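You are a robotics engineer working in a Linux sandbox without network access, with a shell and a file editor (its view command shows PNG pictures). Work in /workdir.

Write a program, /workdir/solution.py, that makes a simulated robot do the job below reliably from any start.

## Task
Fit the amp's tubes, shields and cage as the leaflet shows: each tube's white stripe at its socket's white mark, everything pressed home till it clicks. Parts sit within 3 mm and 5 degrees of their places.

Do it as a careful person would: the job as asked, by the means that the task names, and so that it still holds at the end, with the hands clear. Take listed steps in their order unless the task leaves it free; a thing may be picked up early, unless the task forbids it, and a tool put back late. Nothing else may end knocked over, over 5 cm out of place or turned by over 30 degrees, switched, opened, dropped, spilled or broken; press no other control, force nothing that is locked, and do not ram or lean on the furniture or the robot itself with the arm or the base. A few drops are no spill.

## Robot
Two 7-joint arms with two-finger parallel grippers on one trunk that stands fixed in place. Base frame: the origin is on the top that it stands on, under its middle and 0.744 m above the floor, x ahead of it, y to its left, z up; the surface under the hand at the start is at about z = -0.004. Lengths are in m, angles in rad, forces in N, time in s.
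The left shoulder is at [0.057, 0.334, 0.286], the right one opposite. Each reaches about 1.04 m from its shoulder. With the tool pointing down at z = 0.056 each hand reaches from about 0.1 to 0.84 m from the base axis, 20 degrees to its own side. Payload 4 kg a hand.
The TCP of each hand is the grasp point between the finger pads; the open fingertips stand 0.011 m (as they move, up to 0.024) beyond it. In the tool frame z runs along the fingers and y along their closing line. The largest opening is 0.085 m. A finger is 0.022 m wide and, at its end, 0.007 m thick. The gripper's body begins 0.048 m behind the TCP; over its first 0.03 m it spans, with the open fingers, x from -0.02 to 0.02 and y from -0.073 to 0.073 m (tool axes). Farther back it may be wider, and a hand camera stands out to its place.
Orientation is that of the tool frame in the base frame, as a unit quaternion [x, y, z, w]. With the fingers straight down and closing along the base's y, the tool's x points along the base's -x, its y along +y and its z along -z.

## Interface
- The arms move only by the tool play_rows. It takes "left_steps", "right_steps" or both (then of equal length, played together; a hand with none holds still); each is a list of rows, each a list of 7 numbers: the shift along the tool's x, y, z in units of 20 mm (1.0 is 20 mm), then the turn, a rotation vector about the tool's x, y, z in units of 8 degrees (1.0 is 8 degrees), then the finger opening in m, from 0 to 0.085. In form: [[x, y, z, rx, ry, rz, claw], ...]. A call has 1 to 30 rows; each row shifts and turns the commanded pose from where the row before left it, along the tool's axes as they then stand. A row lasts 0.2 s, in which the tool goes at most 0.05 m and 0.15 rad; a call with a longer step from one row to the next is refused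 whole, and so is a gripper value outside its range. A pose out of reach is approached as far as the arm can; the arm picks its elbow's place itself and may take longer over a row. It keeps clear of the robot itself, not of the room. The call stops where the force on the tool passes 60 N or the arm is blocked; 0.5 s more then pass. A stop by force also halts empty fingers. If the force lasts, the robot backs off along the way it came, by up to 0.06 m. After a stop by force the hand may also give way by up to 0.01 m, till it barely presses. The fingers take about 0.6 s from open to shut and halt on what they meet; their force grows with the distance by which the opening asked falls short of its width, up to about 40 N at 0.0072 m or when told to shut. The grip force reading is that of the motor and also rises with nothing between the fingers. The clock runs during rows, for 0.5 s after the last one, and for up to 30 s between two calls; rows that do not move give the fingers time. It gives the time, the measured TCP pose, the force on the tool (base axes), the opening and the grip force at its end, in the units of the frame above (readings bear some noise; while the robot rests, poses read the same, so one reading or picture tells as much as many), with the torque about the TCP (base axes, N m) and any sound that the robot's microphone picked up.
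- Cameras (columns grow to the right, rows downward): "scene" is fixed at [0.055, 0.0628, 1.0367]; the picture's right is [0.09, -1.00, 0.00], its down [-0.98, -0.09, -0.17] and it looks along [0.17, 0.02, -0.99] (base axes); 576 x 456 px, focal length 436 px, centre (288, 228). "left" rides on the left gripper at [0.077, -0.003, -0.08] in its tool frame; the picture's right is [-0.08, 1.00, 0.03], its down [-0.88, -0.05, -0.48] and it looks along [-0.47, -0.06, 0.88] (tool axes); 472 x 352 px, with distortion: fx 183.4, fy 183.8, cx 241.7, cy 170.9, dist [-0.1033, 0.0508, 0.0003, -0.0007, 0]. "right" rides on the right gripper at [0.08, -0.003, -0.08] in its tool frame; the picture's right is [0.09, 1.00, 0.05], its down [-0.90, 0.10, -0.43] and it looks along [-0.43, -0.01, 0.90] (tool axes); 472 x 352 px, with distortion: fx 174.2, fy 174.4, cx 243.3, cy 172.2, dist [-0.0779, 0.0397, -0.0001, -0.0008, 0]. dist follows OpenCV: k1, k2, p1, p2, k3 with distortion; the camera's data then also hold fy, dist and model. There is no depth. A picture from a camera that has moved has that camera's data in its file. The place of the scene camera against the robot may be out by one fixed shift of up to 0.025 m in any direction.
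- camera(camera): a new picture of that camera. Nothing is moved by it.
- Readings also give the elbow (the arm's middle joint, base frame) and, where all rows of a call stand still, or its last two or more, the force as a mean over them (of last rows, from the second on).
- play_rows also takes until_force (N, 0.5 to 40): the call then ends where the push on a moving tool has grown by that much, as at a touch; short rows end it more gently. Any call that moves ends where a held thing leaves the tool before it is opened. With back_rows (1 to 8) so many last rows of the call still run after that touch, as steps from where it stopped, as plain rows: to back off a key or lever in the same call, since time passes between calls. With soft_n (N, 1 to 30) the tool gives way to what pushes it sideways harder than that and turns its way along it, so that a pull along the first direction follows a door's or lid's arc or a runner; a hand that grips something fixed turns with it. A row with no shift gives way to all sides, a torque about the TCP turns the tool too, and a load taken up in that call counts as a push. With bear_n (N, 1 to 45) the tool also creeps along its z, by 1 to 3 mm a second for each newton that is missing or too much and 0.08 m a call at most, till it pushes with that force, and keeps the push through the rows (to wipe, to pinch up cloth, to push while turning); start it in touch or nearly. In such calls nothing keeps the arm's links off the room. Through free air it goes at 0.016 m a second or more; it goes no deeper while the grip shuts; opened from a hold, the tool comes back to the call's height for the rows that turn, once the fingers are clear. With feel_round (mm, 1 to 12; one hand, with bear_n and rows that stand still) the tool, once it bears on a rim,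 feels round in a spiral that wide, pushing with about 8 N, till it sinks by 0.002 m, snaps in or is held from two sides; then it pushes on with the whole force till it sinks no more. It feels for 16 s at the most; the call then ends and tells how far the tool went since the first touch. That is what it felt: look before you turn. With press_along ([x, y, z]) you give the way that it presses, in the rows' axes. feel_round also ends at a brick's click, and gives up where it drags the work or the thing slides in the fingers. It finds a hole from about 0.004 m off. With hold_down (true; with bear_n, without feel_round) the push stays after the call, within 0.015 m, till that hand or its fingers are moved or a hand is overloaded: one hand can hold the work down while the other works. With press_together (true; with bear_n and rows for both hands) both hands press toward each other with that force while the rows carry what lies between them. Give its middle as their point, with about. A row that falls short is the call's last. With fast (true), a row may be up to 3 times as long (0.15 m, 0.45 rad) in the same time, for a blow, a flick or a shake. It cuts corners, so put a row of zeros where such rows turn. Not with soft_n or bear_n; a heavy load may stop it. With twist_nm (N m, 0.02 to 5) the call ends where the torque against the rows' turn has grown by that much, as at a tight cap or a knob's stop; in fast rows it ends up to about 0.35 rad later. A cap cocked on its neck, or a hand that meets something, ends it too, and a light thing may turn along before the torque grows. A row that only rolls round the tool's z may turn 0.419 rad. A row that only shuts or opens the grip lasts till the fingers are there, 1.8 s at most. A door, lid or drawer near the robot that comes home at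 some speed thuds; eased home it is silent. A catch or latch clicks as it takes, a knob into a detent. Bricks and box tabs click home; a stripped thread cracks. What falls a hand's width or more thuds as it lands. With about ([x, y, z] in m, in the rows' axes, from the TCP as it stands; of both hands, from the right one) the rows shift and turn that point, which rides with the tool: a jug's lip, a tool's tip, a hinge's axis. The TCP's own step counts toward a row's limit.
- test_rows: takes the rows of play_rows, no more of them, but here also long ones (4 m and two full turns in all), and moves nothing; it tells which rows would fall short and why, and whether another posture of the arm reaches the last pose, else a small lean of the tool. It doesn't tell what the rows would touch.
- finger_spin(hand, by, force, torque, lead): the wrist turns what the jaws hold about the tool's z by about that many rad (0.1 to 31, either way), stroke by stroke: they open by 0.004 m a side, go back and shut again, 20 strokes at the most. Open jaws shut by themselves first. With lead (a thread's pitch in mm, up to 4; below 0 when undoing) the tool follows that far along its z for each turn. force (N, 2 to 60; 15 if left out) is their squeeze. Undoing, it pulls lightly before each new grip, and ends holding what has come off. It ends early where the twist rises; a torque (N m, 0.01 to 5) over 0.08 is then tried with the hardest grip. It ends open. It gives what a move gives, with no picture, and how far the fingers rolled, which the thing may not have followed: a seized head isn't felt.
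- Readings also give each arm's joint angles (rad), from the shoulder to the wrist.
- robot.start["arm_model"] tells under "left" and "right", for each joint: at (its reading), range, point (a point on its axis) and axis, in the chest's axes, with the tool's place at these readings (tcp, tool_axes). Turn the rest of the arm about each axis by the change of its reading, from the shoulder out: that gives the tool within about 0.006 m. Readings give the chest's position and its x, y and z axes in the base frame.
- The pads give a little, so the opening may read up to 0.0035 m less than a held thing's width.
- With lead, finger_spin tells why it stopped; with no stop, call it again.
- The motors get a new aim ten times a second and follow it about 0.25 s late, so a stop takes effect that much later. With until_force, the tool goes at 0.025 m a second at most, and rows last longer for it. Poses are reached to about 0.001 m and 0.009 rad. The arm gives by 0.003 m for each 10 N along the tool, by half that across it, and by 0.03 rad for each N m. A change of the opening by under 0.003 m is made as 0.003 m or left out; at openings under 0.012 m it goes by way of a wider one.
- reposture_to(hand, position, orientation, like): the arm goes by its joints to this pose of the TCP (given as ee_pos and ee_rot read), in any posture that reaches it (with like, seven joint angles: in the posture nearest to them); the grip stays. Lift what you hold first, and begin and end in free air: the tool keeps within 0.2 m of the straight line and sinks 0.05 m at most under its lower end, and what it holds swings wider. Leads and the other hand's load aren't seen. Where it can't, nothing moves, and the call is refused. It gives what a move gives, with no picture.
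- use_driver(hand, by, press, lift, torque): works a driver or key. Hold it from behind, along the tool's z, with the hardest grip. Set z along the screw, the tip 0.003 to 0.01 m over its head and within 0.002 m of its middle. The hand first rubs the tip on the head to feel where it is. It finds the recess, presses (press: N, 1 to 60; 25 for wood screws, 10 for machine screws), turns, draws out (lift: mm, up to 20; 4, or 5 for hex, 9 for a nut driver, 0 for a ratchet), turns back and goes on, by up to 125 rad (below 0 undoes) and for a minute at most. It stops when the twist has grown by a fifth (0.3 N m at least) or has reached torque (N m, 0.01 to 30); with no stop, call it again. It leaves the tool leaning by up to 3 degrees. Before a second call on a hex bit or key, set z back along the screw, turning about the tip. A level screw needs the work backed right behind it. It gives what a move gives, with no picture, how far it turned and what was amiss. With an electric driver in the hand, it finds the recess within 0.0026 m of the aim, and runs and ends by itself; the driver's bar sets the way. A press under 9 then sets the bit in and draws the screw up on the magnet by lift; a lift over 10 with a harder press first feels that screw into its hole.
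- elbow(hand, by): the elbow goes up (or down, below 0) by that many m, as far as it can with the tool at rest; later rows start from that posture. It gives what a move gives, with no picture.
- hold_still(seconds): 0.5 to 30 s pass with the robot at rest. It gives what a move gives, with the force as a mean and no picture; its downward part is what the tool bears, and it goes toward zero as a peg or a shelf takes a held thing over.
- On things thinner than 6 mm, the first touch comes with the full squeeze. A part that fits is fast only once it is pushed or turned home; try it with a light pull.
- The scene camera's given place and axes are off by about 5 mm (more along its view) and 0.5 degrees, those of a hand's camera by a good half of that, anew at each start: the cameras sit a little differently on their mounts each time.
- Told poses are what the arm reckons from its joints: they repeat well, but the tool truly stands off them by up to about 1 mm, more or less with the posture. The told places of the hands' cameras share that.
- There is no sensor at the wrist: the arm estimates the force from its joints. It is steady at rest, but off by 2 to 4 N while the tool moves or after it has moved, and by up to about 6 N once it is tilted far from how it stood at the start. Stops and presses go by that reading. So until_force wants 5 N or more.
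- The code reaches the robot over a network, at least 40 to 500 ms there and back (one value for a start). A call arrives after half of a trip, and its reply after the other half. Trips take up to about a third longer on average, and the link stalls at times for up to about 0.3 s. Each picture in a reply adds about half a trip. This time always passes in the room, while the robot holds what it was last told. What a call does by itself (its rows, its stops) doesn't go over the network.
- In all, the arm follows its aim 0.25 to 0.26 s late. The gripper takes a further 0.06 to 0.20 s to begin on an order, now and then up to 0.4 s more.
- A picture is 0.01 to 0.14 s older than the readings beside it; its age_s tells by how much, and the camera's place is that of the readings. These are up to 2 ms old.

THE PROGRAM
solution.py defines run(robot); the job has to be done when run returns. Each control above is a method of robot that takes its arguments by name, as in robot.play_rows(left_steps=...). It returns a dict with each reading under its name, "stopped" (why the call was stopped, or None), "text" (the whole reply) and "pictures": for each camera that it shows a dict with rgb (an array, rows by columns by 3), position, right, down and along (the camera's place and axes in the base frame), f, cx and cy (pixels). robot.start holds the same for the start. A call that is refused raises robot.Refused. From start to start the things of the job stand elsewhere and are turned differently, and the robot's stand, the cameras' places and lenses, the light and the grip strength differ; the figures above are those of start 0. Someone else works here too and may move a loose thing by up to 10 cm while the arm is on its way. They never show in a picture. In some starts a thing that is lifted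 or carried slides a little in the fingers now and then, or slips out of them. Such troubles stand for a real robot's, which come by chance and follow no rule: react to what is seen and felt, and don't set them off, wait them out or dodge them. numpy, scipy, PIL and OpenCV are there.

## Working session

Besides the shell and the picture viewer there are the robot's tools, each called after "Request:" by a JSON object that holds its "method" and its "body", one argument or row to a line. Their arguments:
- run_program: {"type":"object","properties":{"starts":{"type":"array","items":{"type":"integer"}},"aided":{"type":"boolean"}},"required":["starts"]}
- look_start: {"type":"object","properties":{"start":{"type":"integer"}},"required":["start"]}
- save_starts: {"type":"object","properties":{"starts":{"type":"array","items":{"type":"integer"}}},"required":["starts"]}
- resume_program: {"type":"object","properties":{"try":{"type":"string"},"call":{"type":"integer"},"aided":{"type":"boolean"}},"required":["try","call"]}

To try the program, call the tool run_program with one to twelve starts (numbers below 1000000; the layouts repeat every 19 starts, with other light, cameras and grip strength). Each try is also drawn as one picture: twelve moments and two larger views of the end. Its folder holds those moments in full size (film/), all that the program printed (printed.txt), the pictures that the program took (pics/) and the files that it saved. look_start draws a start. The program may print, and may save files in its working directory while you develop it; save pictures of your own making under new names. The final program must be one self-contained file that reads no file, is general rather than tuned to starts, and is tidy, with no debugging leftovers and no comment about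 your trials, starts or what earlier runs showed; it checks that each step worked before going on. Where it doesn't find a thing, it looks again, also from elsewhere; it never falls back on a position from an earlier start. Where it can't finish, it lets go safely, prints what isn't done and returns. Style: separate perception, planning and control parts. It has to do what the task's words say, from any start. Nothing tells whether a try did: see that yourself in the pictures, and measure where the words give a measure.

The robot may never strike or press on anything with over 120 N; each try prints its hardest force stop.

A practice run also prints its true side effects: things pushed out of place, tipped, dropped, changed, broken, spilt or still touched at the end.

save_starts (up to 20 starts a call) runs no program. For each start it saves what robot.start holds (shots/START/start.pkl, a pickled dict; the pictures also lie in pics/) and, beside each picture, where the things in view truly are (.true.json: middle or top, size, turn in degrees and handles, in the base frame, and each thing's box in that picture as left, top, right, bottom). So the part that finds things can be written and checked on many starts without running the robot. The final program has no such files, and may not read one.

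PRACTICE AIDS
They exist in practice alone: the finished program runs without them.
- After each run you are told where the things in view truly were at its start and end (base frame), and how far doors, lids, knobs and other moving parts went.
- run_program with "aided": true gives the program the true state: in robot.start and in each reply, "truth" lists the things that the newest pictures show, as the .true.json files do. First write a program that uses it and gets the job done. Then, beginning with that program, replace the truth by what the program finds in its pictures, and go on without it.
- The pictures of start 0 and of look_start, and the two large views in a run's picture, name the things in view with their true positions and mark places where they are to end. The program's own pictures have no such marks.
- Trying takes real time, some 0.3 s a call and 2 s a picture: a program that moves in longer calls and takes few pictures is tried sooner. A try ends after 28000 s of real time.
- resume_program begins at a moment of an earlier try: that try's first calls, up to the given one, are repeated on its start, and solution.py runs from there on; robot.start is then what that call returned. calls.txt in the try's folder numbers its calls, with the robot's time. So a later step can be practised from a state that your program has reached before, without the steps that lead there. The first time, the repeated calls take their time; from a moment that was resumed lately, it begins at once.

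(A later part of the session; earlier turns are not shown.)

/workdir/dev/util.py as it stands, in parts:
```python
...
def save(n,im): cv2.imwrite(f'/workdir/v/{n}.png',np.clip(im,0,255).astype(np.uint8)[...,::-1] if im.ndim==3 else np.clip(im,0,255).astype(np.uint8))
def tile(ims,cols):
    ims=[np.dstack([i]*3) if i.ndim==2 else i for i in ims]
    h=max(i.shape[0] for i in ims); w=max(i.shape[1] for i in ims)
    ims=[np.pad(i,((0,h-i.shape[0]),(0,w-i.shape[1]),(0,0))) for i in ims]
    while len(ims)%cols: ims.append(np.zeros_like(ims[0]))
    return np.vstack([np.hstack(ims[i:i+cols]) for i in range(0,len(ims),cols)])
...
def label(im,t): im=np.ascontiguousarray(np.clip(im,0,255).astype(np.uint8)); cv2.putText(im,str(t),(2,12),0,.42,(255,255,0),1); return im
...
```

View /workdir/runs/033_start77/film.png

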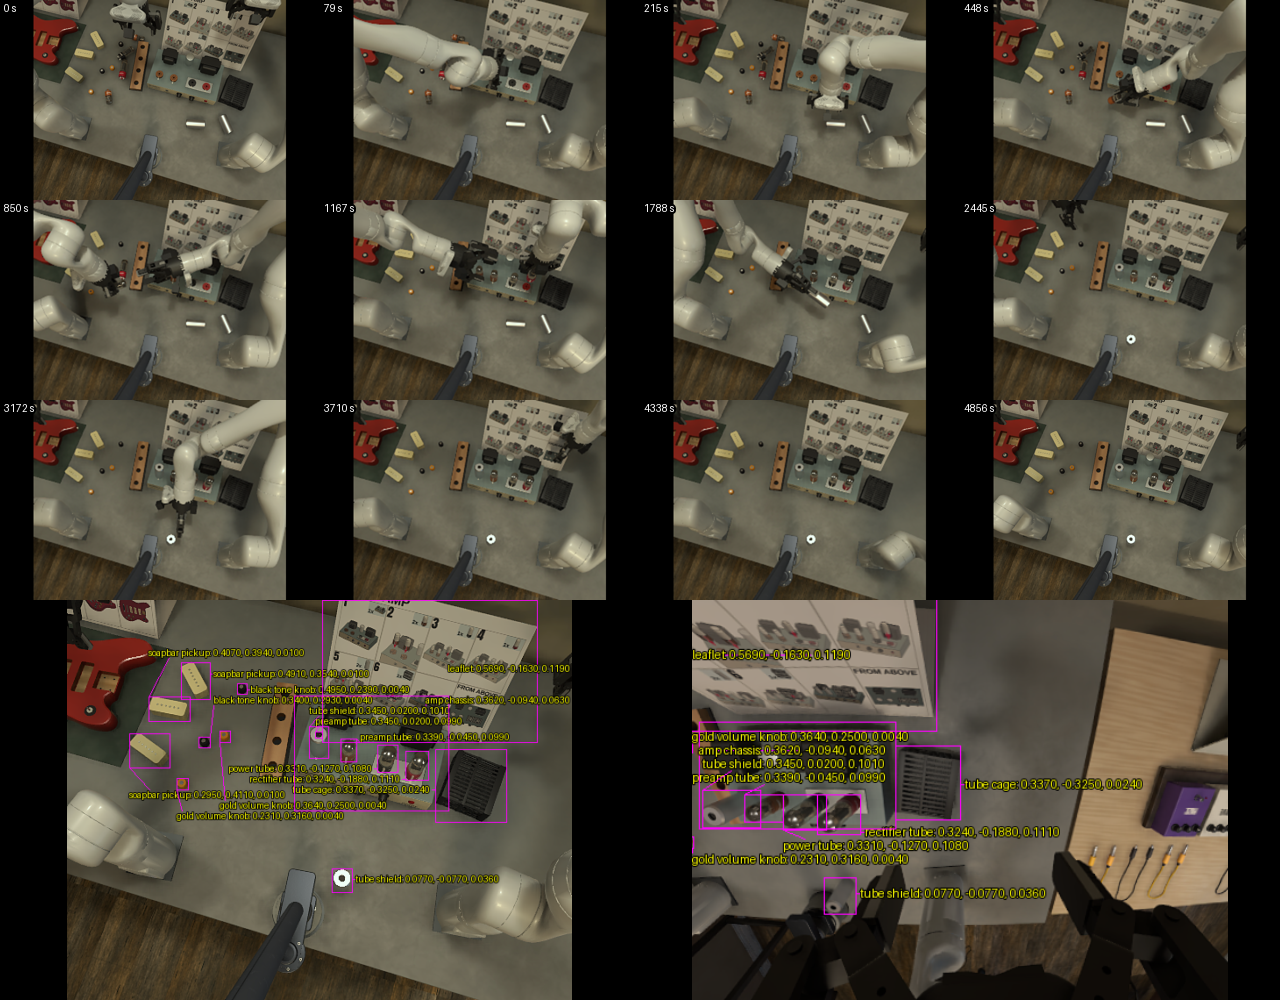

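```bash
cd /workdir && for s in 42 44 58 64 65 66 68; do echo == $s; sed 's/TRUTH.*//' runs/030_start$s/log.txt | grep -v -e ' roll ' -e checkpoint | cut -d' ' -f1,2,3,6- | grep -B4 "held thing left" | grep -v setback | cut -c1-200; done 2>&1 | head -120
```

```text
== 42
147 c633 t1346 offer shield hand=left score=0.3665 shift=[-0.0004  0.001  -0.    ] both=(0.3183 0.3613) 
148 c636 t1355 offer shield hand=left score=0.4402 shift=[ 0.0008 -0.0003 -0.0004] both=(0.4122 0.4077) 
149 c640 t1369 reach  hand=right stopped=None short=0.0002186 force=[ 2.8 -1.6  1.6]
150 c641 t1371 shut  hand=right width=0.0369 expected=0.03688 force=[ 1.8 -0.1  2.2]
151 c647 t1387 event  call=reposture_to heard=thud stopped=stopped (right hand): the held thing left the tool; the commanded pose is now the measured one L=(0.38 0.4003 0.36) R=(0.1899 0.0372 0.2327)
== 44
100 c498 t1249 grasp rectifier cost=0.7253
101 c502 t1262 confirm rectifier score=0.7424 like=0.5294 shift=[0.001  0.0004 0.    ] 
102 c505 t1268 reach  hand=left stopped=None short=-6.553e-06 force=[0.4 0.2 1.9]
103 c506 t1270 shut  hand=left width=0.0343 expected=0.03339 force=[0.9 0.3 2.2]
104 c508 t1272 event  call=play_rows heard=None stopped=stopped in row 1 (left hand): the held thing left the tool; the commanded pose is now the measured one L=(0.2163 0.2711 0.0991) R=(0.3797 -0.399
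--
144 c726 t1797 offer shield hand=right score=0.4666 shift=[ 0.0009 -0.0005 -0.0002] both=(0.4829 0) 
145 c729 t1802 offer shield hand=right score=0.5408 shift=[0.0001 0.0005 0.0003] both=(0.4979 0) 
146 c733 t1810 reach  hand=left stopped=None short=0.0006127 force=[ 1.3 -0.4  3.4]
147 c734 t1813 shut  hand=left width=0.0388 expected=0.03861 force=[ 1.4 -0.6  4.2]
148 c740 t1826 event  call=reposture_to heard=thud, thud stopped=stopped (left hand): the held thing left the tool; the commanded pose is now the measured one L=(0.1783 0.061 0.265) R=(0.3796 -0.4001 
--
153 c814 t1991 grasp shield cost=0.4787
154 c818 t1999 confirm shield score=0.2649 like=0.9099 shift=[-0.0015  0.0016  0.    ] 
155 c821 t2005 reach  hand=right stopped=None short=0.0009058 force=[ 0.1 -1.6  2.2]
156 c822 t2006 shut  hand=right width=0.0388 expected=0.03861 force=[ 0.3 -1.6  2.6]
157 c823 t2008 event  call=play_rows heard=None stopped=stopped in row 6 (right hand): the held thing left the tool; the commanded pose is now the measured one L=(0.38 0.4 0.3599) R=(0.1196 -0.038 0.0
--
162 c912 t2261 grasp shield cost=0.8312
163 c919 t2299 confirm shield score=0.5936 like=0.9231 shift=[-0.0007 -0.0001  0.    ] 
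164 c922 t2305 reach  hand=right stopped=None short=0.0009576 force=[0.5 0.4 1.4]
165 c923 t2308 shut  hand=right width=0.0371 expected=0.03861 force=[-0.7 -0.3  0.6]
166 c924 t2309 event  call=play_rows heard=None stopped=stopped in row 6 (right hand): the held thing left the tool; the commanded pose is now the measured one L=(0.3802 0.4002 0.3602) R=(0.0615 -0.18
--
172 c1011 t2567 confirm shield score=0.7144 like=0.9231 shift=[-0.0005  0.0001  0.    ] 
173 c1014 t2573 reach  hand=right stopped=None short=0.0005731 force=[0.5 0.3 2. ]
174 c1015 t2575 shut  hand=right width=0.0388 expected=0.03861 force=[0.5 0.3 2.4]
175 c1017 t2578 refused  hand=right a=[ 0.401  0.604 -0.864  2.382  0.185  0.757 -0.862] b=[-0.6575  0.6182 -2.0944  2.1114  0.9698  0.8123  2.4386] text=it found no way there; nothing moved
176 c1018 t2584 event  call=reposture_to heard=None stopped=stopped (right hand): the held thing left the tool; the commanded pose is now the measured one L=(0.3801 0.3999 0.3601) R=(0.1437 -0.0889 0.
--
442 c1929 t4488 pressed  pushes=[ 2.  6.  8. 14. 18. 22. 22. 22.] click=False force=[-0.8 -1.3 22.5] over=-0.0004123
443 c1931 t4489 hold cage hand=right slid=-0.0056 match=0.28746498 
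444 c1943 t4506 event  call=play_rows heard=snap stopped=None L=(0.3063 0.0243 0.3081) R=(0.3258 -0.0998 0.1982)
445 c1943 t4506 pressed  pushes=[ 3.  7. 12. 17. 22. 26. 31. 34.] click=True force=[-1.8 -3.1 33.7] over=0.006265
446 c1944 t4508 event  call=play_rows heard=None stopped=stopped in row 1 (right hand): the held thing left the tool; the commanded pose is now the measured one L=(0.3063 0.0243 0.308) R=(0.3249 -0.10
== 58
132 c558 t1304 grasp shield cost=0.3031
133 c561 t1310 confirm shield score=0.3593 like=0.222 shift=[-0.      0.0018  0.    ] 
134 c564 t1315 reach  hand=right stopped=None short=0.0004152 force=[-1.3  1.3  1.5]
135 c565 t1316 shut  hand=right width=0.0364 expected=0.03791 force=[-1.2  1.1  1.8]
136 c568 t1327 event  call=reposture_to heard=thud stopped=stopped (right hand): the held thing left the tool; the commanded pose is now the measured one L=(0.38 0.3997 0.3604) R=(0.201 -0.0193 0.2148
== 64
154 c614 t1584 offer shield hand=left score=0.5505 shift=[ 0.0016 -0.0002 -0.0004] both=(0.4163 0.5085) 
155 c618 t1596 offer shield hand=left score=0.5466 shift=[-0.0003  0.0002  0.0001] both=(0.4798 0) 
156 c622 t1605 reach  hand=right stopped=None short=0.0007284 force=[ 2.4 -2.7 -1. ]
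157 c623 t1608 shut  hand=right width=0.0384 expected=0.03816 force=[ 1.6 -3.2 -0.7]
161 c637 t1640 event  call=reposture_to heard=None stopped=stopped (right hand): the held thing left the tool; the commanded pose is now the measured one L=(0.2247 0.0668 0.1739) R=(0.1937 0.0071 0.14
== 65
123 c553 t1217 grasp shield cost=0.2912
124 c556 t1223 confirm shield score=0.3314 like=0.9231 shift=[0.0003 0.0003 0.    ] 
125 c559 t1228 reach  hand=right stopped=None short=0.0005447 force=[1.3 3.2 2.3]
126 c560 t1229 shut  hand=right width=0.0328 expected=0.03457 force=[1.3 3.2 2.3]
127 c563 t1235 event  call=reposture_to heard=None stopped=stopped (right hand): the held thing left the tool; the commanded pose is now the measured one L=(0.3795 0.3999 0.3597) R=(0.1927 -0.14 0.107
== 66
149 c622 t1483 offer shield hand=right score=0.4745 shift=[ 0.     -0.0002  0.0014] both=(0.4371 0) 
150 c626 t1489 offer shield hand=right score=0.5591 shift=[0.0001 0.0001 0.0001] both=(0.4956 0) 
151 c630 t1496 reach  hand=left stopped=None short=0.0006958 force=[-0.4  1.2  0.6]
152 c631 t1497 shut  hand=left width=0.0372 expected=0.03703 force=[-0.3  1.4  0.7]
153 c637 t1514 event  call=reposture_to heard=None stopped=stopped (left hand): the held thing left the tool; the commanded pose is now the measured one L=(0.2154 0.0607 0.1476) R=(0.3804 -0.3997 0.36
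--
158 c711 t1653 grasp shield cost=0.3059
159 c714 t1662 confirm shield score=0.4119 like=0.4624 shift=[0.     0.0003 0.    ] 
160 c717 t1667 reach  hand=right stopped=None short=0.0006229 force=[0.7 0.5 2. ]
161 c718 t1668 shut  hand=right width=0.0352 expected=0.03703 force=[0.9 0.4 1.8]
162 c721 t1674 event  call=reposture_to heard=None stopped=stopped (right hand): the held thing left the tool; the commanded pose is now the measured one L=(0.3806 0.3999 0.3601) R=(0.1432 -0.2118 0.1
--
231 c1014 t2385 offer cage hand=right score=0.4612 shift=[-0.0003  0.0005 -0.0004] both=(0.4795 0) 
232 c1018 t2392 reach  hand=left stopped=None short=0.0004639 force=[0.3 0.4 2.1]
233 c1019 t2394 shut  hand=left width=0.0532 expected=0.05305 force=[0.3 0.6 2.9]
234 c1025 t2407 refused  hand=left a=[ 0.742 -0.161 -0.482  2.042 -0.71   0.492 -1.461] b=[ 0.3756  0.2458  0.0017  2.3433 -1.1042  0.9137 -2.79  ] text=it found no way there; nothing moved
235 c1026 t2409 event  call=reposture_to heard=thud stopped=stopped (left hand): the held thing left the tool; the commanded pose is now the measured one L=(0.1472 -0.1161 0.3652) R=(0.3802 -0.4001 0.
--
240 c1098 t2557 grasp cage cost=1.12
241 c1104 t2568 confirm cage score=0.7808 like=0.7032 shift=[ 0.0023 -0.0009  0.    ] 
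242 c1107 t2574 reach  hand=left stopped=None short=0.0004588 force=[-0.4 -1.   2.4]
243 c1108 t2575 shut  hand=left width=0.002 expected=0.003 force=[-0.4 -1.3  3.3]
244 c1109 t2577 event  call=play_rows heard=None stopped=stopped in row 6 (left hand): the held thing left the tool; the commanded pose is now the measured one L=(0.2643 -0.2014 0.1006) R=(0.38 -0.4 0
== 68
106 c470 t1267 grasp rectifier cost=0.9985
107 c476 t1283 confirm rectifier score=0.5303 like=0.6227 shift=[-0.0009  0.0006  0.    ] 
108 c479 t1290 reach  hand=right stopped=None short=0.0002272 force=[ 1.1 -2.6 -0.2]
109 c480 t1292 shut  hand=right width=0.034 expected=0.03335 force=[ 1.1 -2.7  0.1]
110 c481 t1294 event  call=play_rows heard=None stopped=stopped in row 6 (right hand): the held thing left the tool; the commanded pose is now the measured one L=(0.38 0.4001 0.3598) R=(0.2655 0.2051 
--
145 c664 t1755 grasp shield cost=0.08999
146 c667 t1761 confirm shield score=0.4802 like=0.8787 shift=[-0.0001  0.0002  0.    ] 
147 c670 t1767 reach  hand=right stopped=None short=0.0006495 force=[ 0.  -2.7  2.3]
148 c671 t1770 shut  hand=right width=0.0389 expected=0.03856 force=[ 0.2 -2.4  2.3]
149 c672 t1771 event  call=play_rows heard=None stopped=stopped in row 5 (right hand): the held thing left the tool; the commanded pose is now the measured one L=(0.3802 0.4 0.3595) R=(0.2156 -0.1357 
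```

```bash
cd /workdir && cat src/n_world.py
```

```text
# ======================================================================================
# Planning: room to move
# ======================================================================================

NO_BALLS = np.empty((0, 4))
MAST = pose((-0.005, 0, 0.12), turn(EY * -0.245))
MAST_ZONE = block(MAST, (-0.11, -0.11, 0.2), (0.11, 0.11, 0.9), True)


def trunk_solids():
    """The mast between the robot's arms, and the plates that they stand on."""
    return [block(pose(), (-0.06, -0.056, -0.02), (0.052, 0.056, 0.1), True),
            *(block(pose((0.057, y, 0)), (-0.05, -0.05, -0.02), (0.05, 0.05, 0.017)) for y in (-0.334, 0.334)),
            block(pose(), (-0.12, -0.032, 0.09), (0.078, 0.032, 0.135)),
            block(MAST, (-0.028, -0.028, 0), (0.028, 0.028, 0.9), True)]


def unknown_room():
    """What to keep clear of before anything has been seen."""
    return trunk_solids() + [block(pose(), (-1, -2, -1), (2, 2, 0.15)), block(pose(), (0.45, -2, -1), (2, 2, 0.29)),
                             block(pose(), (0.64, -2, -1), (2, 2, 2))]


def room(bench, headroom):
    """The bench top with headroom over it, the wall behind the leaflet, and the unseen sides."""
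    page = bench.leaflet
    foot = pose(carry(page.frame, page.half * [-1, 0, -1]), axes_from(EZ, page.frame[:3, 0]))
    return [block(pose(), (-1, -2, -1), (2, 2, bench.amp.bench + headroom)), block(foot, (0.21, -2, -1), (2, 2, 2)),
            block(pose(), (0.4, 0.53, -1), (2, 2, 0.29)), block(pose(), (-1, 0.56, -1), (2, 2, 0.08)),
            block(pose(), (-1, -2, -1), (2, -0.58, 0.15))]


def fingertip(width):
    """How far the fingertips stand beyond the TCP at an opening."""
    return np.sqrt(0.0575 ** 2 - (width / 2 - 0.0057) ** 2) - 0.033


def hand_balls(width, camera):
    """Balls (x, y, z, radius) in the tool frame that fill out a hand with its camera."""
    tip, half = fingertip(width), width / 2
    swing = 0.695 - np.arcsin((half - 0.0057) / 0.0575)
    crank = np.array([0.0306 + 0.0317 * np.cos(swing - 0.12), -0.0835 + 0.0317 * np.sin(swing - 0.12)])
    side = [(x, half + radius - 0.0005, tip - back, radius) for back, radius in ((0.0035, 0.0042), (0.01, 0.0052))
            for x in (radius - 0.0117, 0, 0.0117 - radius)]
    side += [(x, half + 0.007, tip - 0.019, 0.007) for x in (-0.005, 0.005)]
    side += [(x, half + 0.009, tip - 0.031, 0.009) for x in (-0.004, 0.004)]
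    side += [(0, half + 0.017, tip - 0.043, 0.011)]
    for y, z in np.linspace([half + 0.0075, tip - 0.0445], [0.0132, -0.0775], 4)[:3]:
        side += [(x, y, z, 0.0075) for x in (-0.013, 0.013)]
    for y, z in np.linspace([half + 0.0255, tip - 0.051], crank, 3):
        side += [(x, y, z, 0.01) for x in (-0.006, 0.006)]
    side += [(x, 0.021, -0.086, 0.023) for x in (-0.009, 0.009)]
    side += [(0.052, 0.028, -0.158, 0.024), (-0.04, 0.008, -0.1, 0.022)]
    side = np.array(side)
    middle = [(0, 0, -0.115, 0.043), (0, 0, -0.155, 0.046), (0.052, 0, -0.158, 0.024),
              (*(camera + [0.006, 0, -0.014]), 0.026)]
    return np.vstack([side, side * [1, -1, 1, 1], middle])


def place_balls(frames, balls):
    """The balls as they stand at each of the poses."""
    frames = frames.reshape(-1, 4, 4)
    centres = balls[:, :3] @ frames[:, :3, :3].transpose(0, 2, 1) + frames[:, None, :3, 3]
    return np.concatenate([centres, np.broadcast_to(balls[:, 3:], centres.shape[:2] + (1,))], -1)


def link_balls(points):
    """Balls along the upper arm, the forearm and the wrist, from the joints' points."""
    balls = []
    for start, end, shares, radius in ((1, 3, np.linspace(0, 1, 8), 0.062),
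                                       (3, 5, np.linspace(0.17, 1, 6), 0.054),
                                       (5, 6, (0.33, 0.66), 0.046)):
        for share in shares:
            centre = points[:, start] + share * (points[:, end] - points[:, start])
            balls.append(np.column_stack([centre, np.full(len(centre), radius)]))
    return np.stack(balls, 1)


def gap_to_solids(balls, solids, horizon=0.06):
    """For each set of balls its least distance to the solids, up to the horizon."""
    gaps = np.full(len(balls), horizon)
    low, high = balls[..., :3].min(0), balls[..., :3].max(0)
    spread = np.linalg.norm(high - low, axis=1) / 2 + balls[0, :, 3]
    for solid in solids:
        near = solid.distance((low + high) / 2) - spread < horizon
        if near.any():
            gaps = np.minimum(gaps, (solid.distance(balls[:, near, :3]) - balls[:, near, 3]).min(1))
    return gaps


def gap_to_balls(balls, others):
    """For each set of balls its least distance to other balls."""
    squares = ((balls[..., :3] ** 2).sum(-1)[..., None] + (others[..., :3] ** 2).sum(-1)[..., None, :]
               - 2 * balls[..., :3] @ np.swapaxes(others[..., :3], -1, -2))
    return (np.sqrt(np.maximum(squares, 0)) - balls[..., 3:] - others[..., None, :, 3]).min((1, 2))


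@dataclass
class Stance:
    """How an arm stands: its posture, its opening and the balls of its load in the tool frame.

    The trail holds the postures by which it came, the latest first.
    """
    arm: Arm
    camera: np.ndarray
    posture: np.ndarray
    width: float
    load: np.ndarray = field(default_factory=NO_BALLS.copy)
    trail: tuple = ()
    attempt: int = 0

    def hand(self):
        return np.vstack([hand_balls(self.width, self.camera[:3, 3]), self.load])

    def balls(self):
        points, _, tools = self.arm.forward(self.posture)
        return np.vstack([link_balls(points)[0], place_balls(tools, self.hand())[0]])

    def sweep_to(self, tool):
        """The balls of the arm on a short way to a tool pose."""
        postures = np.linspace(self.posture, self.arm.settle(self.posture, tool)[0][0], 4)
        return np.vstack([replace(self, posture=posture).balls() for posture in postures])

    def column(self):
        return block(pose(self.arm.shoulder), (-0.052, -0.052, -0.4), (0.052, 0.052, 0), True)


class Mover:
    """Plans for one arm among the solids, while the other arm stands still."""

    MARGIN = 0.015
    WEIGHTS = np.array([1.0, 1.2, 0.8, 1.0, 0.6, 0.6, 0.25])

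    def __init__(self, stance, partner, solids, partner_balls=None):
        self.stance, self.arm, self.solids = stance, stance.arm, solids
        self.columns = [stance.column(), partner.column(), MAST_ZONE]
        self.hand = stance.hand()
        self.others = partner.balls() if partner_balls is None else partner_balls

    def arm_gaps(self, postures):
        """Clearance of the links, of the hand from its own arm, and of the posture from awkward ones.

        Awkward are singular postures, and those in which the fingers point upward.
        """
        points, _, tools = self.arm.forward(postures)
        links, hand = link_balls(points), place_balls(tools, self.hand)
        gaps = [gap_to_solids(links[:, 1:], self.solids), gap_to_solids(links[:, 8:], self.columns),
                gap_to_solids(hand, self.columns), gap_to_balls(hand, links[:, :7]),
                self.arm.leverage(postures), 0.25 * (0.11 - tools[:, 2, 2])]
        if len(self.others):
            gaps.append(gap_to_balls(links, self.others))
        return np.min(gaps, axis=0)

    def hand_gaps(self, tools):
        hand = place_balls(tools, self.hand)
        gaps = gap_to_solids(hand, self.solids + self.columns)
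        return np.minimum(gaps, gap_to_balls(hand, self.others)) if len(self.others) else gaps

    def gaps(self, postures):
        return np.minimum(self.arm_gaps(postures), self.hand_gaps(self.arm.forward(postures)[2]))

    def effort(self, postures):
        """Joint travel from the present posture, with a surcharge on awkward postures."""
        travel = np.linalg.norm((postures - self.stance.posture) * self.WEIGHTS, axis=1)
        twisted = np.maximum(np.abs(postures[:, [0, 2, 4]]) - [1.6, 2.0, 1.9], 0).sum(1)
        cramped = np.maximum(0.25 - self.arm.slack(postures), 0)
        return travel + 1.5 * twisted + 4 * cramped + 0.5 * np.maximum(np.abs(postures[:, 1]) - 1.1, 0)

    def options(self, tool, margin=MARGIN):
        """Clear postures for a tool pose and their efforts, the best first."""
        postures = self.arm.postures(tool)
        if not len(postures):
            return postures, np.empty(0)
        gaps = self.arm_gaps(postures)
        efforts = self.effort(postures) + 20 * np.maximum(0.045 - gaps, 0)
        order = [i for i in np.argsort(efforts) if gaps[i] > margin]
        return postures[order], efforts[order]

    def follow(self, posture, tools, margin=0.008):
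        """The posture after straight moves through the tool poses; None if the arm can't follow."""
        trail = []
        for tool in tools:
            for step in interpolate(self.arm.forward(posture)[2][0], tool, 0.03, 0.3):
                (posture,), (reached,) = self.arm.settle(posture, step, 3)
                if not reached or self.arm.slack(posture) < 0.05:
                    return None
                trail.append(posture)
        return posture if self.arm_gaps(np.array(trail)).min() > margin else None

    def _between(self, a, b):
        return np.linspace(a, b, int(np.abs((b - a) * self.WEIGHTS).sum() / 0.05) + 3)

    def route(self, goal):
        """Postures that lead to the goal by straight joint moves; None if none are found."""
        start = self.stance.posture
        ends = np.array([start, goal])
        end_gaps = self.gaps(ends) - 0.001

        def is_clear(a, b):
            postures = self._between(a, b)
            away = np.linalg.norm((postures[:, None] - ends) * self.WEIGHTS, axis=-1)
            needed = np.minimum(0.022, (end_gaps + 0.03 * away).min(1))
            return all((self.gaps(postures[i::3]) > needed[i::3]).all() for i in range(3))

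        path = [start, goal] if is_clear(start, goal) else self._search(goal, is_clear)
        if path is None:
            return None
        path = self._shorten(path, is_clear)
        return [posture for a, b in zip(path, path[1:]) for posture in self._legs(a, b)]

    def _search(self, goal, is_clear):
        """Grows a tree of clear moves from each end until the two meet; in need also from the way back."""
        way_back, random = [self.stance.posture, *self.stance.trail], np.random.default_rng(self.stance.attempt)
        trees = [[way_back[:1]], [[goal]]]
        for attempt in range(500):
            if attempt == 60:
                clear = list(takewhile(lambda leg: is_clear(*leg), zip(way_back, way_back[1:])))
                trees[0] += [way_back[:count + 2] for count in range(len(clear))]
            grown, facing = trees[attempt % 2], trees[1 - attempt % 2]
            branch = grown[random.integers(len(grown)) if attempt > 12 else 0]
            if attempt < 6 or attempt % 3 == 0:
                shift = random.normal(0, 0.01 * min(attempt, 7), 3) + EZ * (0.06 + 0.04 * (attempt // 2 % 3))
                tool = pose(shift) @ self.arm.forward(branch[-1])[2][0]
                new = self.arm.settle(branch[-1], tool)[0][0]
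            else:
                pull = random.uniform(0, 0.7, 7) * (facing[0][0] - branch[-1])
                new = branch[-1] + pull + random.normal(0, 0.25, 7)
            new = np.clip(new, self.arm.low + 0.1, self.arm.high - 0.1)
            if new[3] < 0.4 or min(abs(new[1]), abs(new[5])) < 0.15 or not is_clear(branch[-1], new):
                continue
            grown.append(branch + [new])
            for twig in sorted(facing, key=lambda b: np.linalg.norm((b[-1] - new) * self.WEIGHTS))[:3]:
                if is_clear(new, twig[-1]):
                    path = grown[-1] + twig[::-1]
                    return path[::-1] if attempt % 2 else path
        return None

    @staticmethod
    def _shorten(path, is_clear):
        kept = [0]
        while kept[-1] < len(path) - 1:
            here = kept[-1]
            kept.append(next(i for i in range(len(path) - 1, here, -1)
                             if i == here + 1 or is_clear(path[here], path[i])))
        return [path[i] for i in kept]

    def _legs(self, a, b):
        """Splits a joint move until the tool keeps near the straight line on each leg."""
        trace = self.arm.forward(np.linspace(a, b, 13))[2][:, :3, 3]
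        bulge = np.linalg.norm(trace - np.linspace(trace[0], trace[-1], 13), axis=1).max()
        if bulge < 0.12 and trace[:, 2].min() > min(trace[0, 2], trace[-1, 2]) - 0.03:
            return [b]
        return self._legs(a, (a + b) / 2) + self._legs((a + b) / 2, b)

    def way_out(self):
        """The short shift of the tool that gains the most room."""
        shifts = 0.04 * unit(grid((-1, 0, 1), (-1, 0, 1), (0.5, 2)))
        tool = self.arm.forward(self.stance.posture)[2][0]
        postures, reached = self.arm.settle(np.tile(self.stance.posture, (len(shifts), 1)),
                                            np.array([pose(shift) @ tool for shift in shifts]))
        return shifts[np.argmax(self.gaps(postures) + reached + 0.1 * shifts[:, 2])]

    def viewpoints(self, target, offsets, rolls):
        """Tool poses and postures that put the camera at one of the offsets from the target.

        Earlier offsets are preferred. The target shows in the half that the fingers leave free.
        """
        sight = self.stance.camera @ pose(axes=turn(EX * 0.2))
        found = []
        for rank, offset in enumerate(offsets):
            eye = pose(target + offset, axes_from(-np.asarray(offset), EY))
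            tools = np.array([eye @ spin(roll) @ inverse(sight) for roll in np.radians(rolls)])
            for tool in tools[self.hand_gaps(tools) > self.MARGIN]:
                postures, efforts = self.options(tool)
                if len(postures):
                    found.append((efforts[0] + 0.6 * rank, tool, postures[0]))
            if len(found) > 2 and min(f[0] for f in found) < 0.6 * rank + 1.6:
                break
        return [(tool, posture) for _, tool, posture in sorted(found, key=lambda f: f[0])]
```

```bash
cd /workdir && sed -n 1,96p src/q_shove.py; cat dev/util.py; ls runs/033_start80/pics | tail -8; cat runs/033_start80/pics/$(ls runs/033_start80/pics | grep json | tail -1)
```

```text
# ======================================================================================
# Planning: making room to grasp a part
# ======================================================================================

HOLDER_LEEWAY = (0.038, np.radians(21))


@dataclass
class Shove:
    """A hand that slides a part, or else the holder, over the bench by a shift (x, y, angle)."""
    part: Part
    grasp: Grasp
    shift: np.ndarray
    motions: np.ndarray


def pressing_holds(part):
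    """Fingertips that bear on a lying part from above; a round one they straddle."""
    if part.kind is CAGE:
        top = part.middle + EZ * (np.abs(part.frame[2, :3]) @ part.solid().half)
        for angle, pitch in grid(angles_to(180, 30), (0, 0.35, -0.35)):
            closing = heading(angle)
            if part.solid().distance(top + 0.042 * closing) < 0.003:
                for tool in jaws_at(top + EZ * 0.011 * abs(np.sin(pitch)), turn(closing * pitch) @ -EZ, closing, 0.07):
                    yield Grasp(tool, 0.07, 0.07, abs(pitch))
        return
    down = axes_from(part.axis, -EZ)[:, 0]
    for height, roll, pitch in grid((0.0225, 0.038, 0.05), (0, 0.2, -0.2, 0.4, -0.4), (0, 0.3, -0.3, 0.6, -0.6)):
        across = turn(part.axis * roll) @ down
        tips = part.point(EZ * height) - across * (0.75 * part.radius + 0.011 * abs(np.sin(pitch)))
        forward, opening = np.cos(pitch) * across + np.sin(pitch) * part.axis, 1.3 * part.radius
        for tool in jaws_at(tips, forward, np.cross(across, part.axis), opening):
            yield Grasp(tool, opening, opening, 3 * abs(roll) + 2 * abs(pitch) + 20 * abs(height - 0.038))


def holder_grasps(holder, scale):
    width = 2 * scale * HOLDER[1, 1]
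    for along, pitch in grid(np.linspace(-0.1, 0.1, 11), (0, 0.3, -0.3, 0.55, -0.55)):
        for tool in jaws_at(scale * np.array([along, 0, 0.013]), turn(EY * pitch) @ -EZ, EY, width):
            yield Grasp(holder @ tool, width + 0.016, width, 6 * abs(along) + abs(pitch))


def free_slides(balls, centre, shifts, solids):
    """Those of the shifts about a centre that run the balls into nothing, each with its motions."""
    stages = shifts[:, None] * np.linspace(0, 1, 9)[:, None]
    motions = np.tile(np.eye(4), stages.shape[:2] + (1, 1))
    motions[..., :3, :3] = turn(stages.reshape(-1, 3) * EZ).reshape(stages.shape + (3,))
    motions[..., :3, 3] = stages * [1, 1, 0] + centre - motions[..., :3, :3] @ centre
    placed = place_balls(motions, balls)
    free = np.ones(len(shifts), bool)
    for solid in solids:
        gaps = gap_to_solids(placed, [solid], 0.01).reshape(stages.shape[:2])
        free &= gaps.min(1) >= min(gaps[0, 0] - 0.0005, 0.006)
    return list(zip(shifts[free], motions[free, 1:]))


def shifts_round(lengths, degrees, along):
    ways = grid(lengths, np.arctan2(along[1], along[0]) + angles_to(360, 22.5), np.radians(degrees))
    return np.unique((ways[:, :1] * heading(ways[:, 1]) + ways[:, 2:] * EZ).round(6), axis=0)


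def rim_balls(solid):
    """Small balls along a box's edges."""
    points = carry(solid.frame, np.vstack([box_outline(sign * np.ones(3), -solid.half, solid.half, 0.04)
                                           for sign in (1, -1)]).reshape(-1, 3))
    return np.unique(np.column_stack([points, np.full(len(points), 0.001)]).round(5), axis=0)


def part_slides(part, solids):
    if part.kind is CAGE:
        balls, degrees = rim_balls(part.solid()), range(-120, 121, 30)
    else:
        balls, degrees = part_balls(part) - [0, 0, 0, 0.002], range(-60, 61, 30)
    shifts = shifts_round((0, 0.015, 0.03, 0.05, 0.08, 0.12, 0.17), degrees, part.axis)
    ends = part.middle + shifts
    in_reach = (ends[:, 0] > min(0.12, part.middle[0])) & (np.abs(ends[:, 1]) < max(0.42, abs(part.middle[1])))
    return free_slides(balls, part.middle, shifts[in_reach & shifts.any(1)], solids)


def holder_slides(bench, part, so_far):
    if bench.holder is None or bench.holder_solids()[0].distance(part.middle) > 0.1:
        return []
    shifts = shifts_round((0, 0.018, 0.036), range(-20, 21, 10), bench.holder[:3, 0])
    total = shifts + so_far
    allowed = (np.hypot(*total.T[:2]) < HOLDER_LEEWAY[0]) & (np.abs(total[:, 2]) < HOLDER_LEEWAY[1]) & shifts.any(1)
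    rest = replace(bench, holder=None, loose=[part for part in bench.loose if not bench.in_holder(part)])
    outline = block(bench.holder, *bench.amp.scale * (HOLDER_PAD + [(0, 0, 0.008), (0, 0, 0.012)]))
    return free_slides(rim_balls(outline), bench.holder[:3, 3], shifts[allowed], room(rest, 0) + rest.solids())


def plan_shove(part, bench, stances, holder_shift):
    """The first step of the least sliding of the holder and of the part that makes it easy to grasp."""
    def cost(shift):
        return 0.8 + 20 * np.hypot(*shift[:2]) + abs(shift[2])

    easy = [grasp.moved(inverse(part.frame)) for grasp in grasps_of(part)
import os; os.environ["OMP_NUM_THREADS"]=os.environ["OPENBLAS_NUM_THREADS"]="1"
import sys, json, glob, pickle, os
for f in sorted(glob.glob('/workdir/src/*.py')):
    exec(compile(open(f).read(),f,'exec'),globals())
np.set_printoptions(precision=4,suppress=True,linewidth=170)
def load(p):
    d=json.load(open(p[:-4]+'.json')); d['rgb']=cv2.imread(p)[:,:,::-1]
    return View(d,p.split('_')[-1][:-4])
def tri(obs):
    A=np.zeros((3,3));b=np.zeros(3)
    for v,px in obs:
        r=v.rays([px])[0]; M=np.eye(3)-np.outer(r,r); A+=M; b+=M@v.eye
    return np.linalg.solve(A,b)
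def save(n,im): cv2.imwrite(f'/workdir/v/{n}.png',np.clip(im,0,255).astype(np.uint8)[...,::-1] if im.ndim==3 else np.clip(im,0,255).astype(np.uint8))
def tile(ims,cols):
    ims=[np.dstack([i]*3) if i.ndim==2 else i for i in ims]
    h=max(i.shape[0] for i in ims); w=max(i.shape[1] for i in ims)
    ims=[np.pad(i,((0,h-i.shape[0]),(0,w-i.shape[1]),(0,0))) for i in ims]
    while len(ims)%cols: ims.append(np.zeros_like(ims[0]))
    return np.vstack([np.hstack(ims[i:i+cols]) for i in range(0,len(ims),cols)])
DATA=sorted(glob.glob('/workdir/runs/009_*/views.pkl')+glob.glob('/workdir/runs/01[01]_*/views.pkl'),key=lambda p:int(p.split('start')[1].split('/')[0]))
def mkview(d):
    v=View.__new__(View); v.__dict__.update({k:x for k,x in d.items() if k in('camera','tools','blockers','rgb','told','mount','focal','centre','dist')}); v.drift=0; return v
def num(p): return int(p.split('start')[1].split('/')[0])
def data(p):
    if isinstance(p,int): p=[q for q in DATA if num(q)==p][0]
    T,out=pickle.load(open(p,'rb'))
    return T,[(t,mkview(d)) for t,d in out]
def label(im,t): im=np.ascontiguousarray(np.clip(im,0,255).astype(np.uint8)); cv2.putText(im,str(t),(2,12),0,.42,(255,255,0),1); return im
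def cdata(n):
    T,vs=data(n); f,s,m=pickle.load(open('/workdir/dev/cal.pkl','rb'))[n]
    for t,v in vs: v.mount=m[v.camera]
    return T,vs,Amp(f,s)
NUMS=[num(p) for p in DATA]
KN={'preamp tube':PREAMP,'power tube':POWER,'rectifier tube':RECTIFIER,'tube shield':SHIELD,'tube cage':CAGE}
def draw(v,pts,centre,r,size=300,col=(0,255,0)):
    px=v.project(np.asarray(centre,float)); k=size/2/r
    M=np.array([[k,0,size/2-px[0]*k],[0,k,size/2-px[1]*k]])
    im=cv2.warpAffine(np.clip(v.tone*110,0,255).astype(np.uint8),M,(size,size),flags=cv2.INTER_CUBIC)
    for q in v.project(np.reshape(pts,(-1,3))):
        x,y=np.rint(M@[*q,1]).astype(int)
        if 0<=x<size and 0<=y<size: im[y,x]=col
    return im
def drawpart(v,p,size=300,zoom=.75):
    return draw(v,carry(p.frame,part_outline(p,carry(inverse(p.frame),v.eye))),p.middle,v.focal[0]*p.length*zoom*(1.3 if p.kind is CAGE else 1)/np.linalg.norm(v.eye-p.middle),size)
WANT=[PREAMP,PREAMP,POWER,RECTIFIER,SHIELD,SHIELD,CAGE]
def true_leaflet(T):
    t=T['leaflet'][0]; k=t['size'][0]/.412; L=pose([*t['centre'][:2],t['foot_top_z'][0]])@spin(np.radians(t['yaw']+90))
    return block(L@pose([-.095*k,0,0],turn(EY*.524)),(-.002,-.208*k,0),(.16,.208*k,.305*k))
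def drawplan(plan,parts,solids=(),k=1):
    im=cv2.resize(np.clip(plan.tone*110,0,255).astype(np.uint8)[::-1,::-1],None,fx=k,fy=k,interpolation=cv2.INTER_CUBIC)
    px=lambda p:tuple(np.rint((((plan.sheet[-1,-1]-p)/plan.STEP)[[1,0]]+.5)*k-.5).astype(int).tolist())
    for p in parts:
        cv2.line(im,px(p.frame[:3,3]),px(p.frame[:3,3]+p.axis*p.length),(0,255,0)); cv2.circle(im,px(p.frame[:3,3]),2,(0,255,0))
        cv2.putText(im,f'{p.kind.name[:3]}{p.score*100:.0f}',px(p.middle),0,.35,(255,255,0))
    for s in solids:
        c=carry(s.frame,heading(np.arange(0,6.3,.3))*s.half[0]) if s.is_round else carry(s.frame,np.array([(1,1,0),(1,-1,0),(-1,-1,0),(-1,1,0)])*s.half)
        cv2.polylines(im,[np.array([px(q) for q in c])],True,(0,255,255))
    return im
import types
_m=types.ModuleType('sol'); _m.__dict__.update(globals()); sys.modules['sol']=_m
def N(run,i):
    return pickle.load(open(glob.glob(f'/workdir/runs/{run}/n/{i:03d}_*.pkl')[0],'rb'))
def notes(pat,tag):
    for p in sorted(glob.glob(f'/workdir/runs/{pat}/n/*_{tag}.pkl')):
        yield p.split('/')[3]+'/'+p.split('/')[-1][:3],pickle.load(open(p,'rb'))
class _R:
    def __init__(s,n): s.start=pickle.load(open(f'/workdir/shots/{n}/start.pkl','rb'))
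def mkjob(n):
    j=Job(_R(n)); j.bench=pickle.load(open(f'/workdir/dev/bench_{n}.pkl','rb')); return j
def schem(b,extra=(),k=560,lines=()):
    im=np.full((int(.72*k),int(.95*k),3),40,np.uint8)
    px=lambda p:(int((.5-p[1])*k),int((.7-p[0])*k))
    def poly(s,col):
        c=carry(s.frame,grid((-1,1),(-1,1),(-1,1))*s.half) if not(s.is_round and s.frame[2,2]>.9) else carry(s.frame,heading(np.arange(0,6.3,.3))*s.half[0])
        cv2.polylines(im,[cv2.convexHull(np.array([px(q) for q in c]))],True,col)
    for s in b.amp.solids()+[b.leaflet]+trunk_solids()[:3]+b.holder_solids()[:1]+b.clutter: poly(s,(150,150,150))
    for p,col in [(p,{PREAMP:(255,160,0),POWER:(0,200,255),RECTIFIER:(255,50,50)}.get(p.kind,(255,255,255))) for p in b.loose]+[(p,(0,255,0)) for p in extra]:
        poly(p.solid(),col); cv2.circle(im,px(p.frame[:3,3]),3,col,-1)
    for a,c in lines: cv2.arrowedLine(im,px(a),px(c),(255,0,255))
    return im
992_left.json
992_left.png
994_left.json
994_left.png
996_left.json
996_left.png
998_left.json
998_left.png
{"position": [0.345, 0.1177, 0.1703], "right": [0.1975, -0.7498, 0.6316], "down": [-0.4038, 0.5249, 0.7494], "along": [-0.8933, -0.403, -0.1991], "f": 205.8, "cx": 222.0, "cy": 174.9, "fy": 205.9, "dist": [-0.0886, 0.0165, 0.0005, 0.0001, 0], "model": "radial", "age_s": 0.03}
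```

```bash
cd /workdir && cat > dev/seq.py <<'EOF'
import sys,itertools
L=[l.split() for l in open(f'/workdir/runs/{sys.argv[1]}/calls.txt')]
a,b=(int(sys.argv[2]),int(sys.argv[3])) if len(sys.argv)>2 else (0,10**9)
L=[l for l in L if a<=int(l[0])<=b]
s=''
for l in L:
    if int(l[0])%20==0: s+=f' [{l[0]}:{float(l[1]):.0f}]'
    s+={'reposture_to':'r','camera':'C','play_rows':'p'}[l[3]]
print(s)
EOF
python3 dev/seq.py 033_start80 850 1200; python3 - <<'EOF'
exec(open('/workdir/dev/util.py').read())
fs=sorted(glob.glob('/workdir/runs/033_start80/pics/*.png'),key=lambda p:int(os.path.basename(p).split('_')[0]))
ims=[label(cv2.resize(cv2.imread(f)[:,:,::-1],(236,176)),os.path.basename(f)[:-4]) for f in fs[-48:]]
save('a',tile(ims,8))
EOF
```

```text
CrCCppCppp [860:1954]pprrprprrCrCrCrrrrCr [880:2006]rCrrCrrrCrrrrprrrCpp [900:2083]pppprrCrrCCrrCCppppp [920:2118]pprprrrrrCpCpCpCpCpC [940:2155]pprprrprCrCrrCrrCrCr [960:2190]CrCrrCrCrCrCrrCrCrrC [980:2225]rrCrCrrrCrrCrrCrCrCr [1000:2274]rCrrCrrCrCprCppppppr [1020:2318]rrrCrrCCrCCppppppprp [1040:2360]rrrrCpCpCpCpCrCpCrrr [1060:2394]rrCrCCppCppppprprprC [1080:2448]rCrCrrCrCrCrCrprrrCp [1100:2504]ppppprrrrCCrrCCppppp [1120:2546]pprprrrCpCpCpCrCpCpC [1140:2582]rrrrCrrCCppCpppppppp [1160:2626]ppppppppppppprrprprC [1180:2660]rCrCprp
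```

View /workdir/v/a.png

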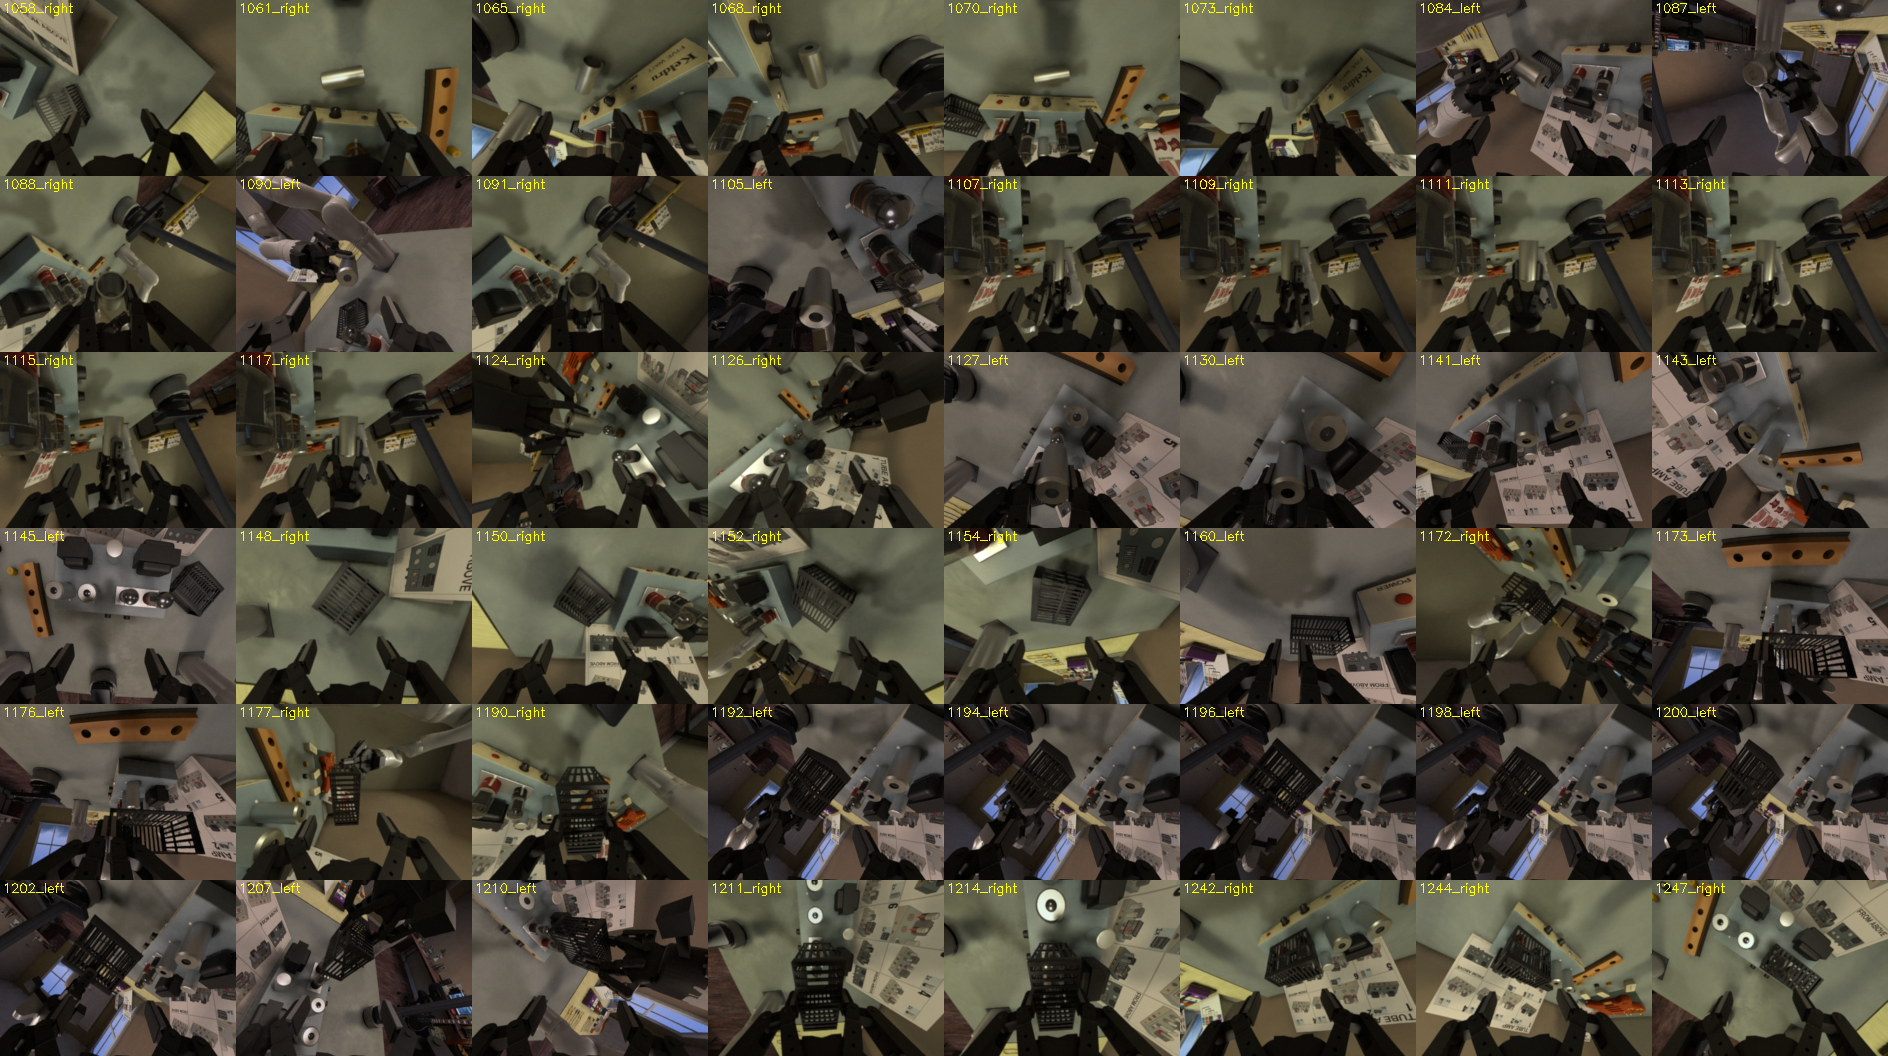

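```bash
cd /workdir && cat > solution.py <<'EOF'
import numpy as np
from scipy.spatial.transform import Rotation as R
def run(robot):
    def show(tag,r):
        t=robot.camera(camera='scene').get('truth') or []
        t2=robot.camera(camera='left').get('truth') or []
        print(tag,r['left_ee_pos'],r['left_ft_force'],r.get('heard'),str(r.get('stopped'))[:40],[(x['centre'],x['tilt']) for x in t2 if 'shield' in x['name']])
    s=robot.start; show('start',s)
    M=R.from_quat(s['left_ee_rot']).as_matrix()
    row=lambda dz,g=0.0:[*(M.T@np.array([0,0,dz])/0.02).tolist(),0,0,0,g]
    r=robot.play_rows(left_steps=[row(-0.02/7)]*7,until_force=7); show('lower',r)
    r=robot.hold_still(seconds=2); show('still',r)
    for i in range(8):
        r=robot.play_rows(left_steps=[row(-0.0015)]); show('push',r)
        if r['left_ft_force'][2]>22: break
    r=robot.play_rows(left_steps=[row(0.005)]); show('ease',r)
    r=robot.play_rows(left_steps=[row(0,0.046)]*2); show('open',r)
    r=robot.play_rows(left_steps=[row(0.012,0.046)]*5); show('up',r)
EOF
```

```text
(no output)
```

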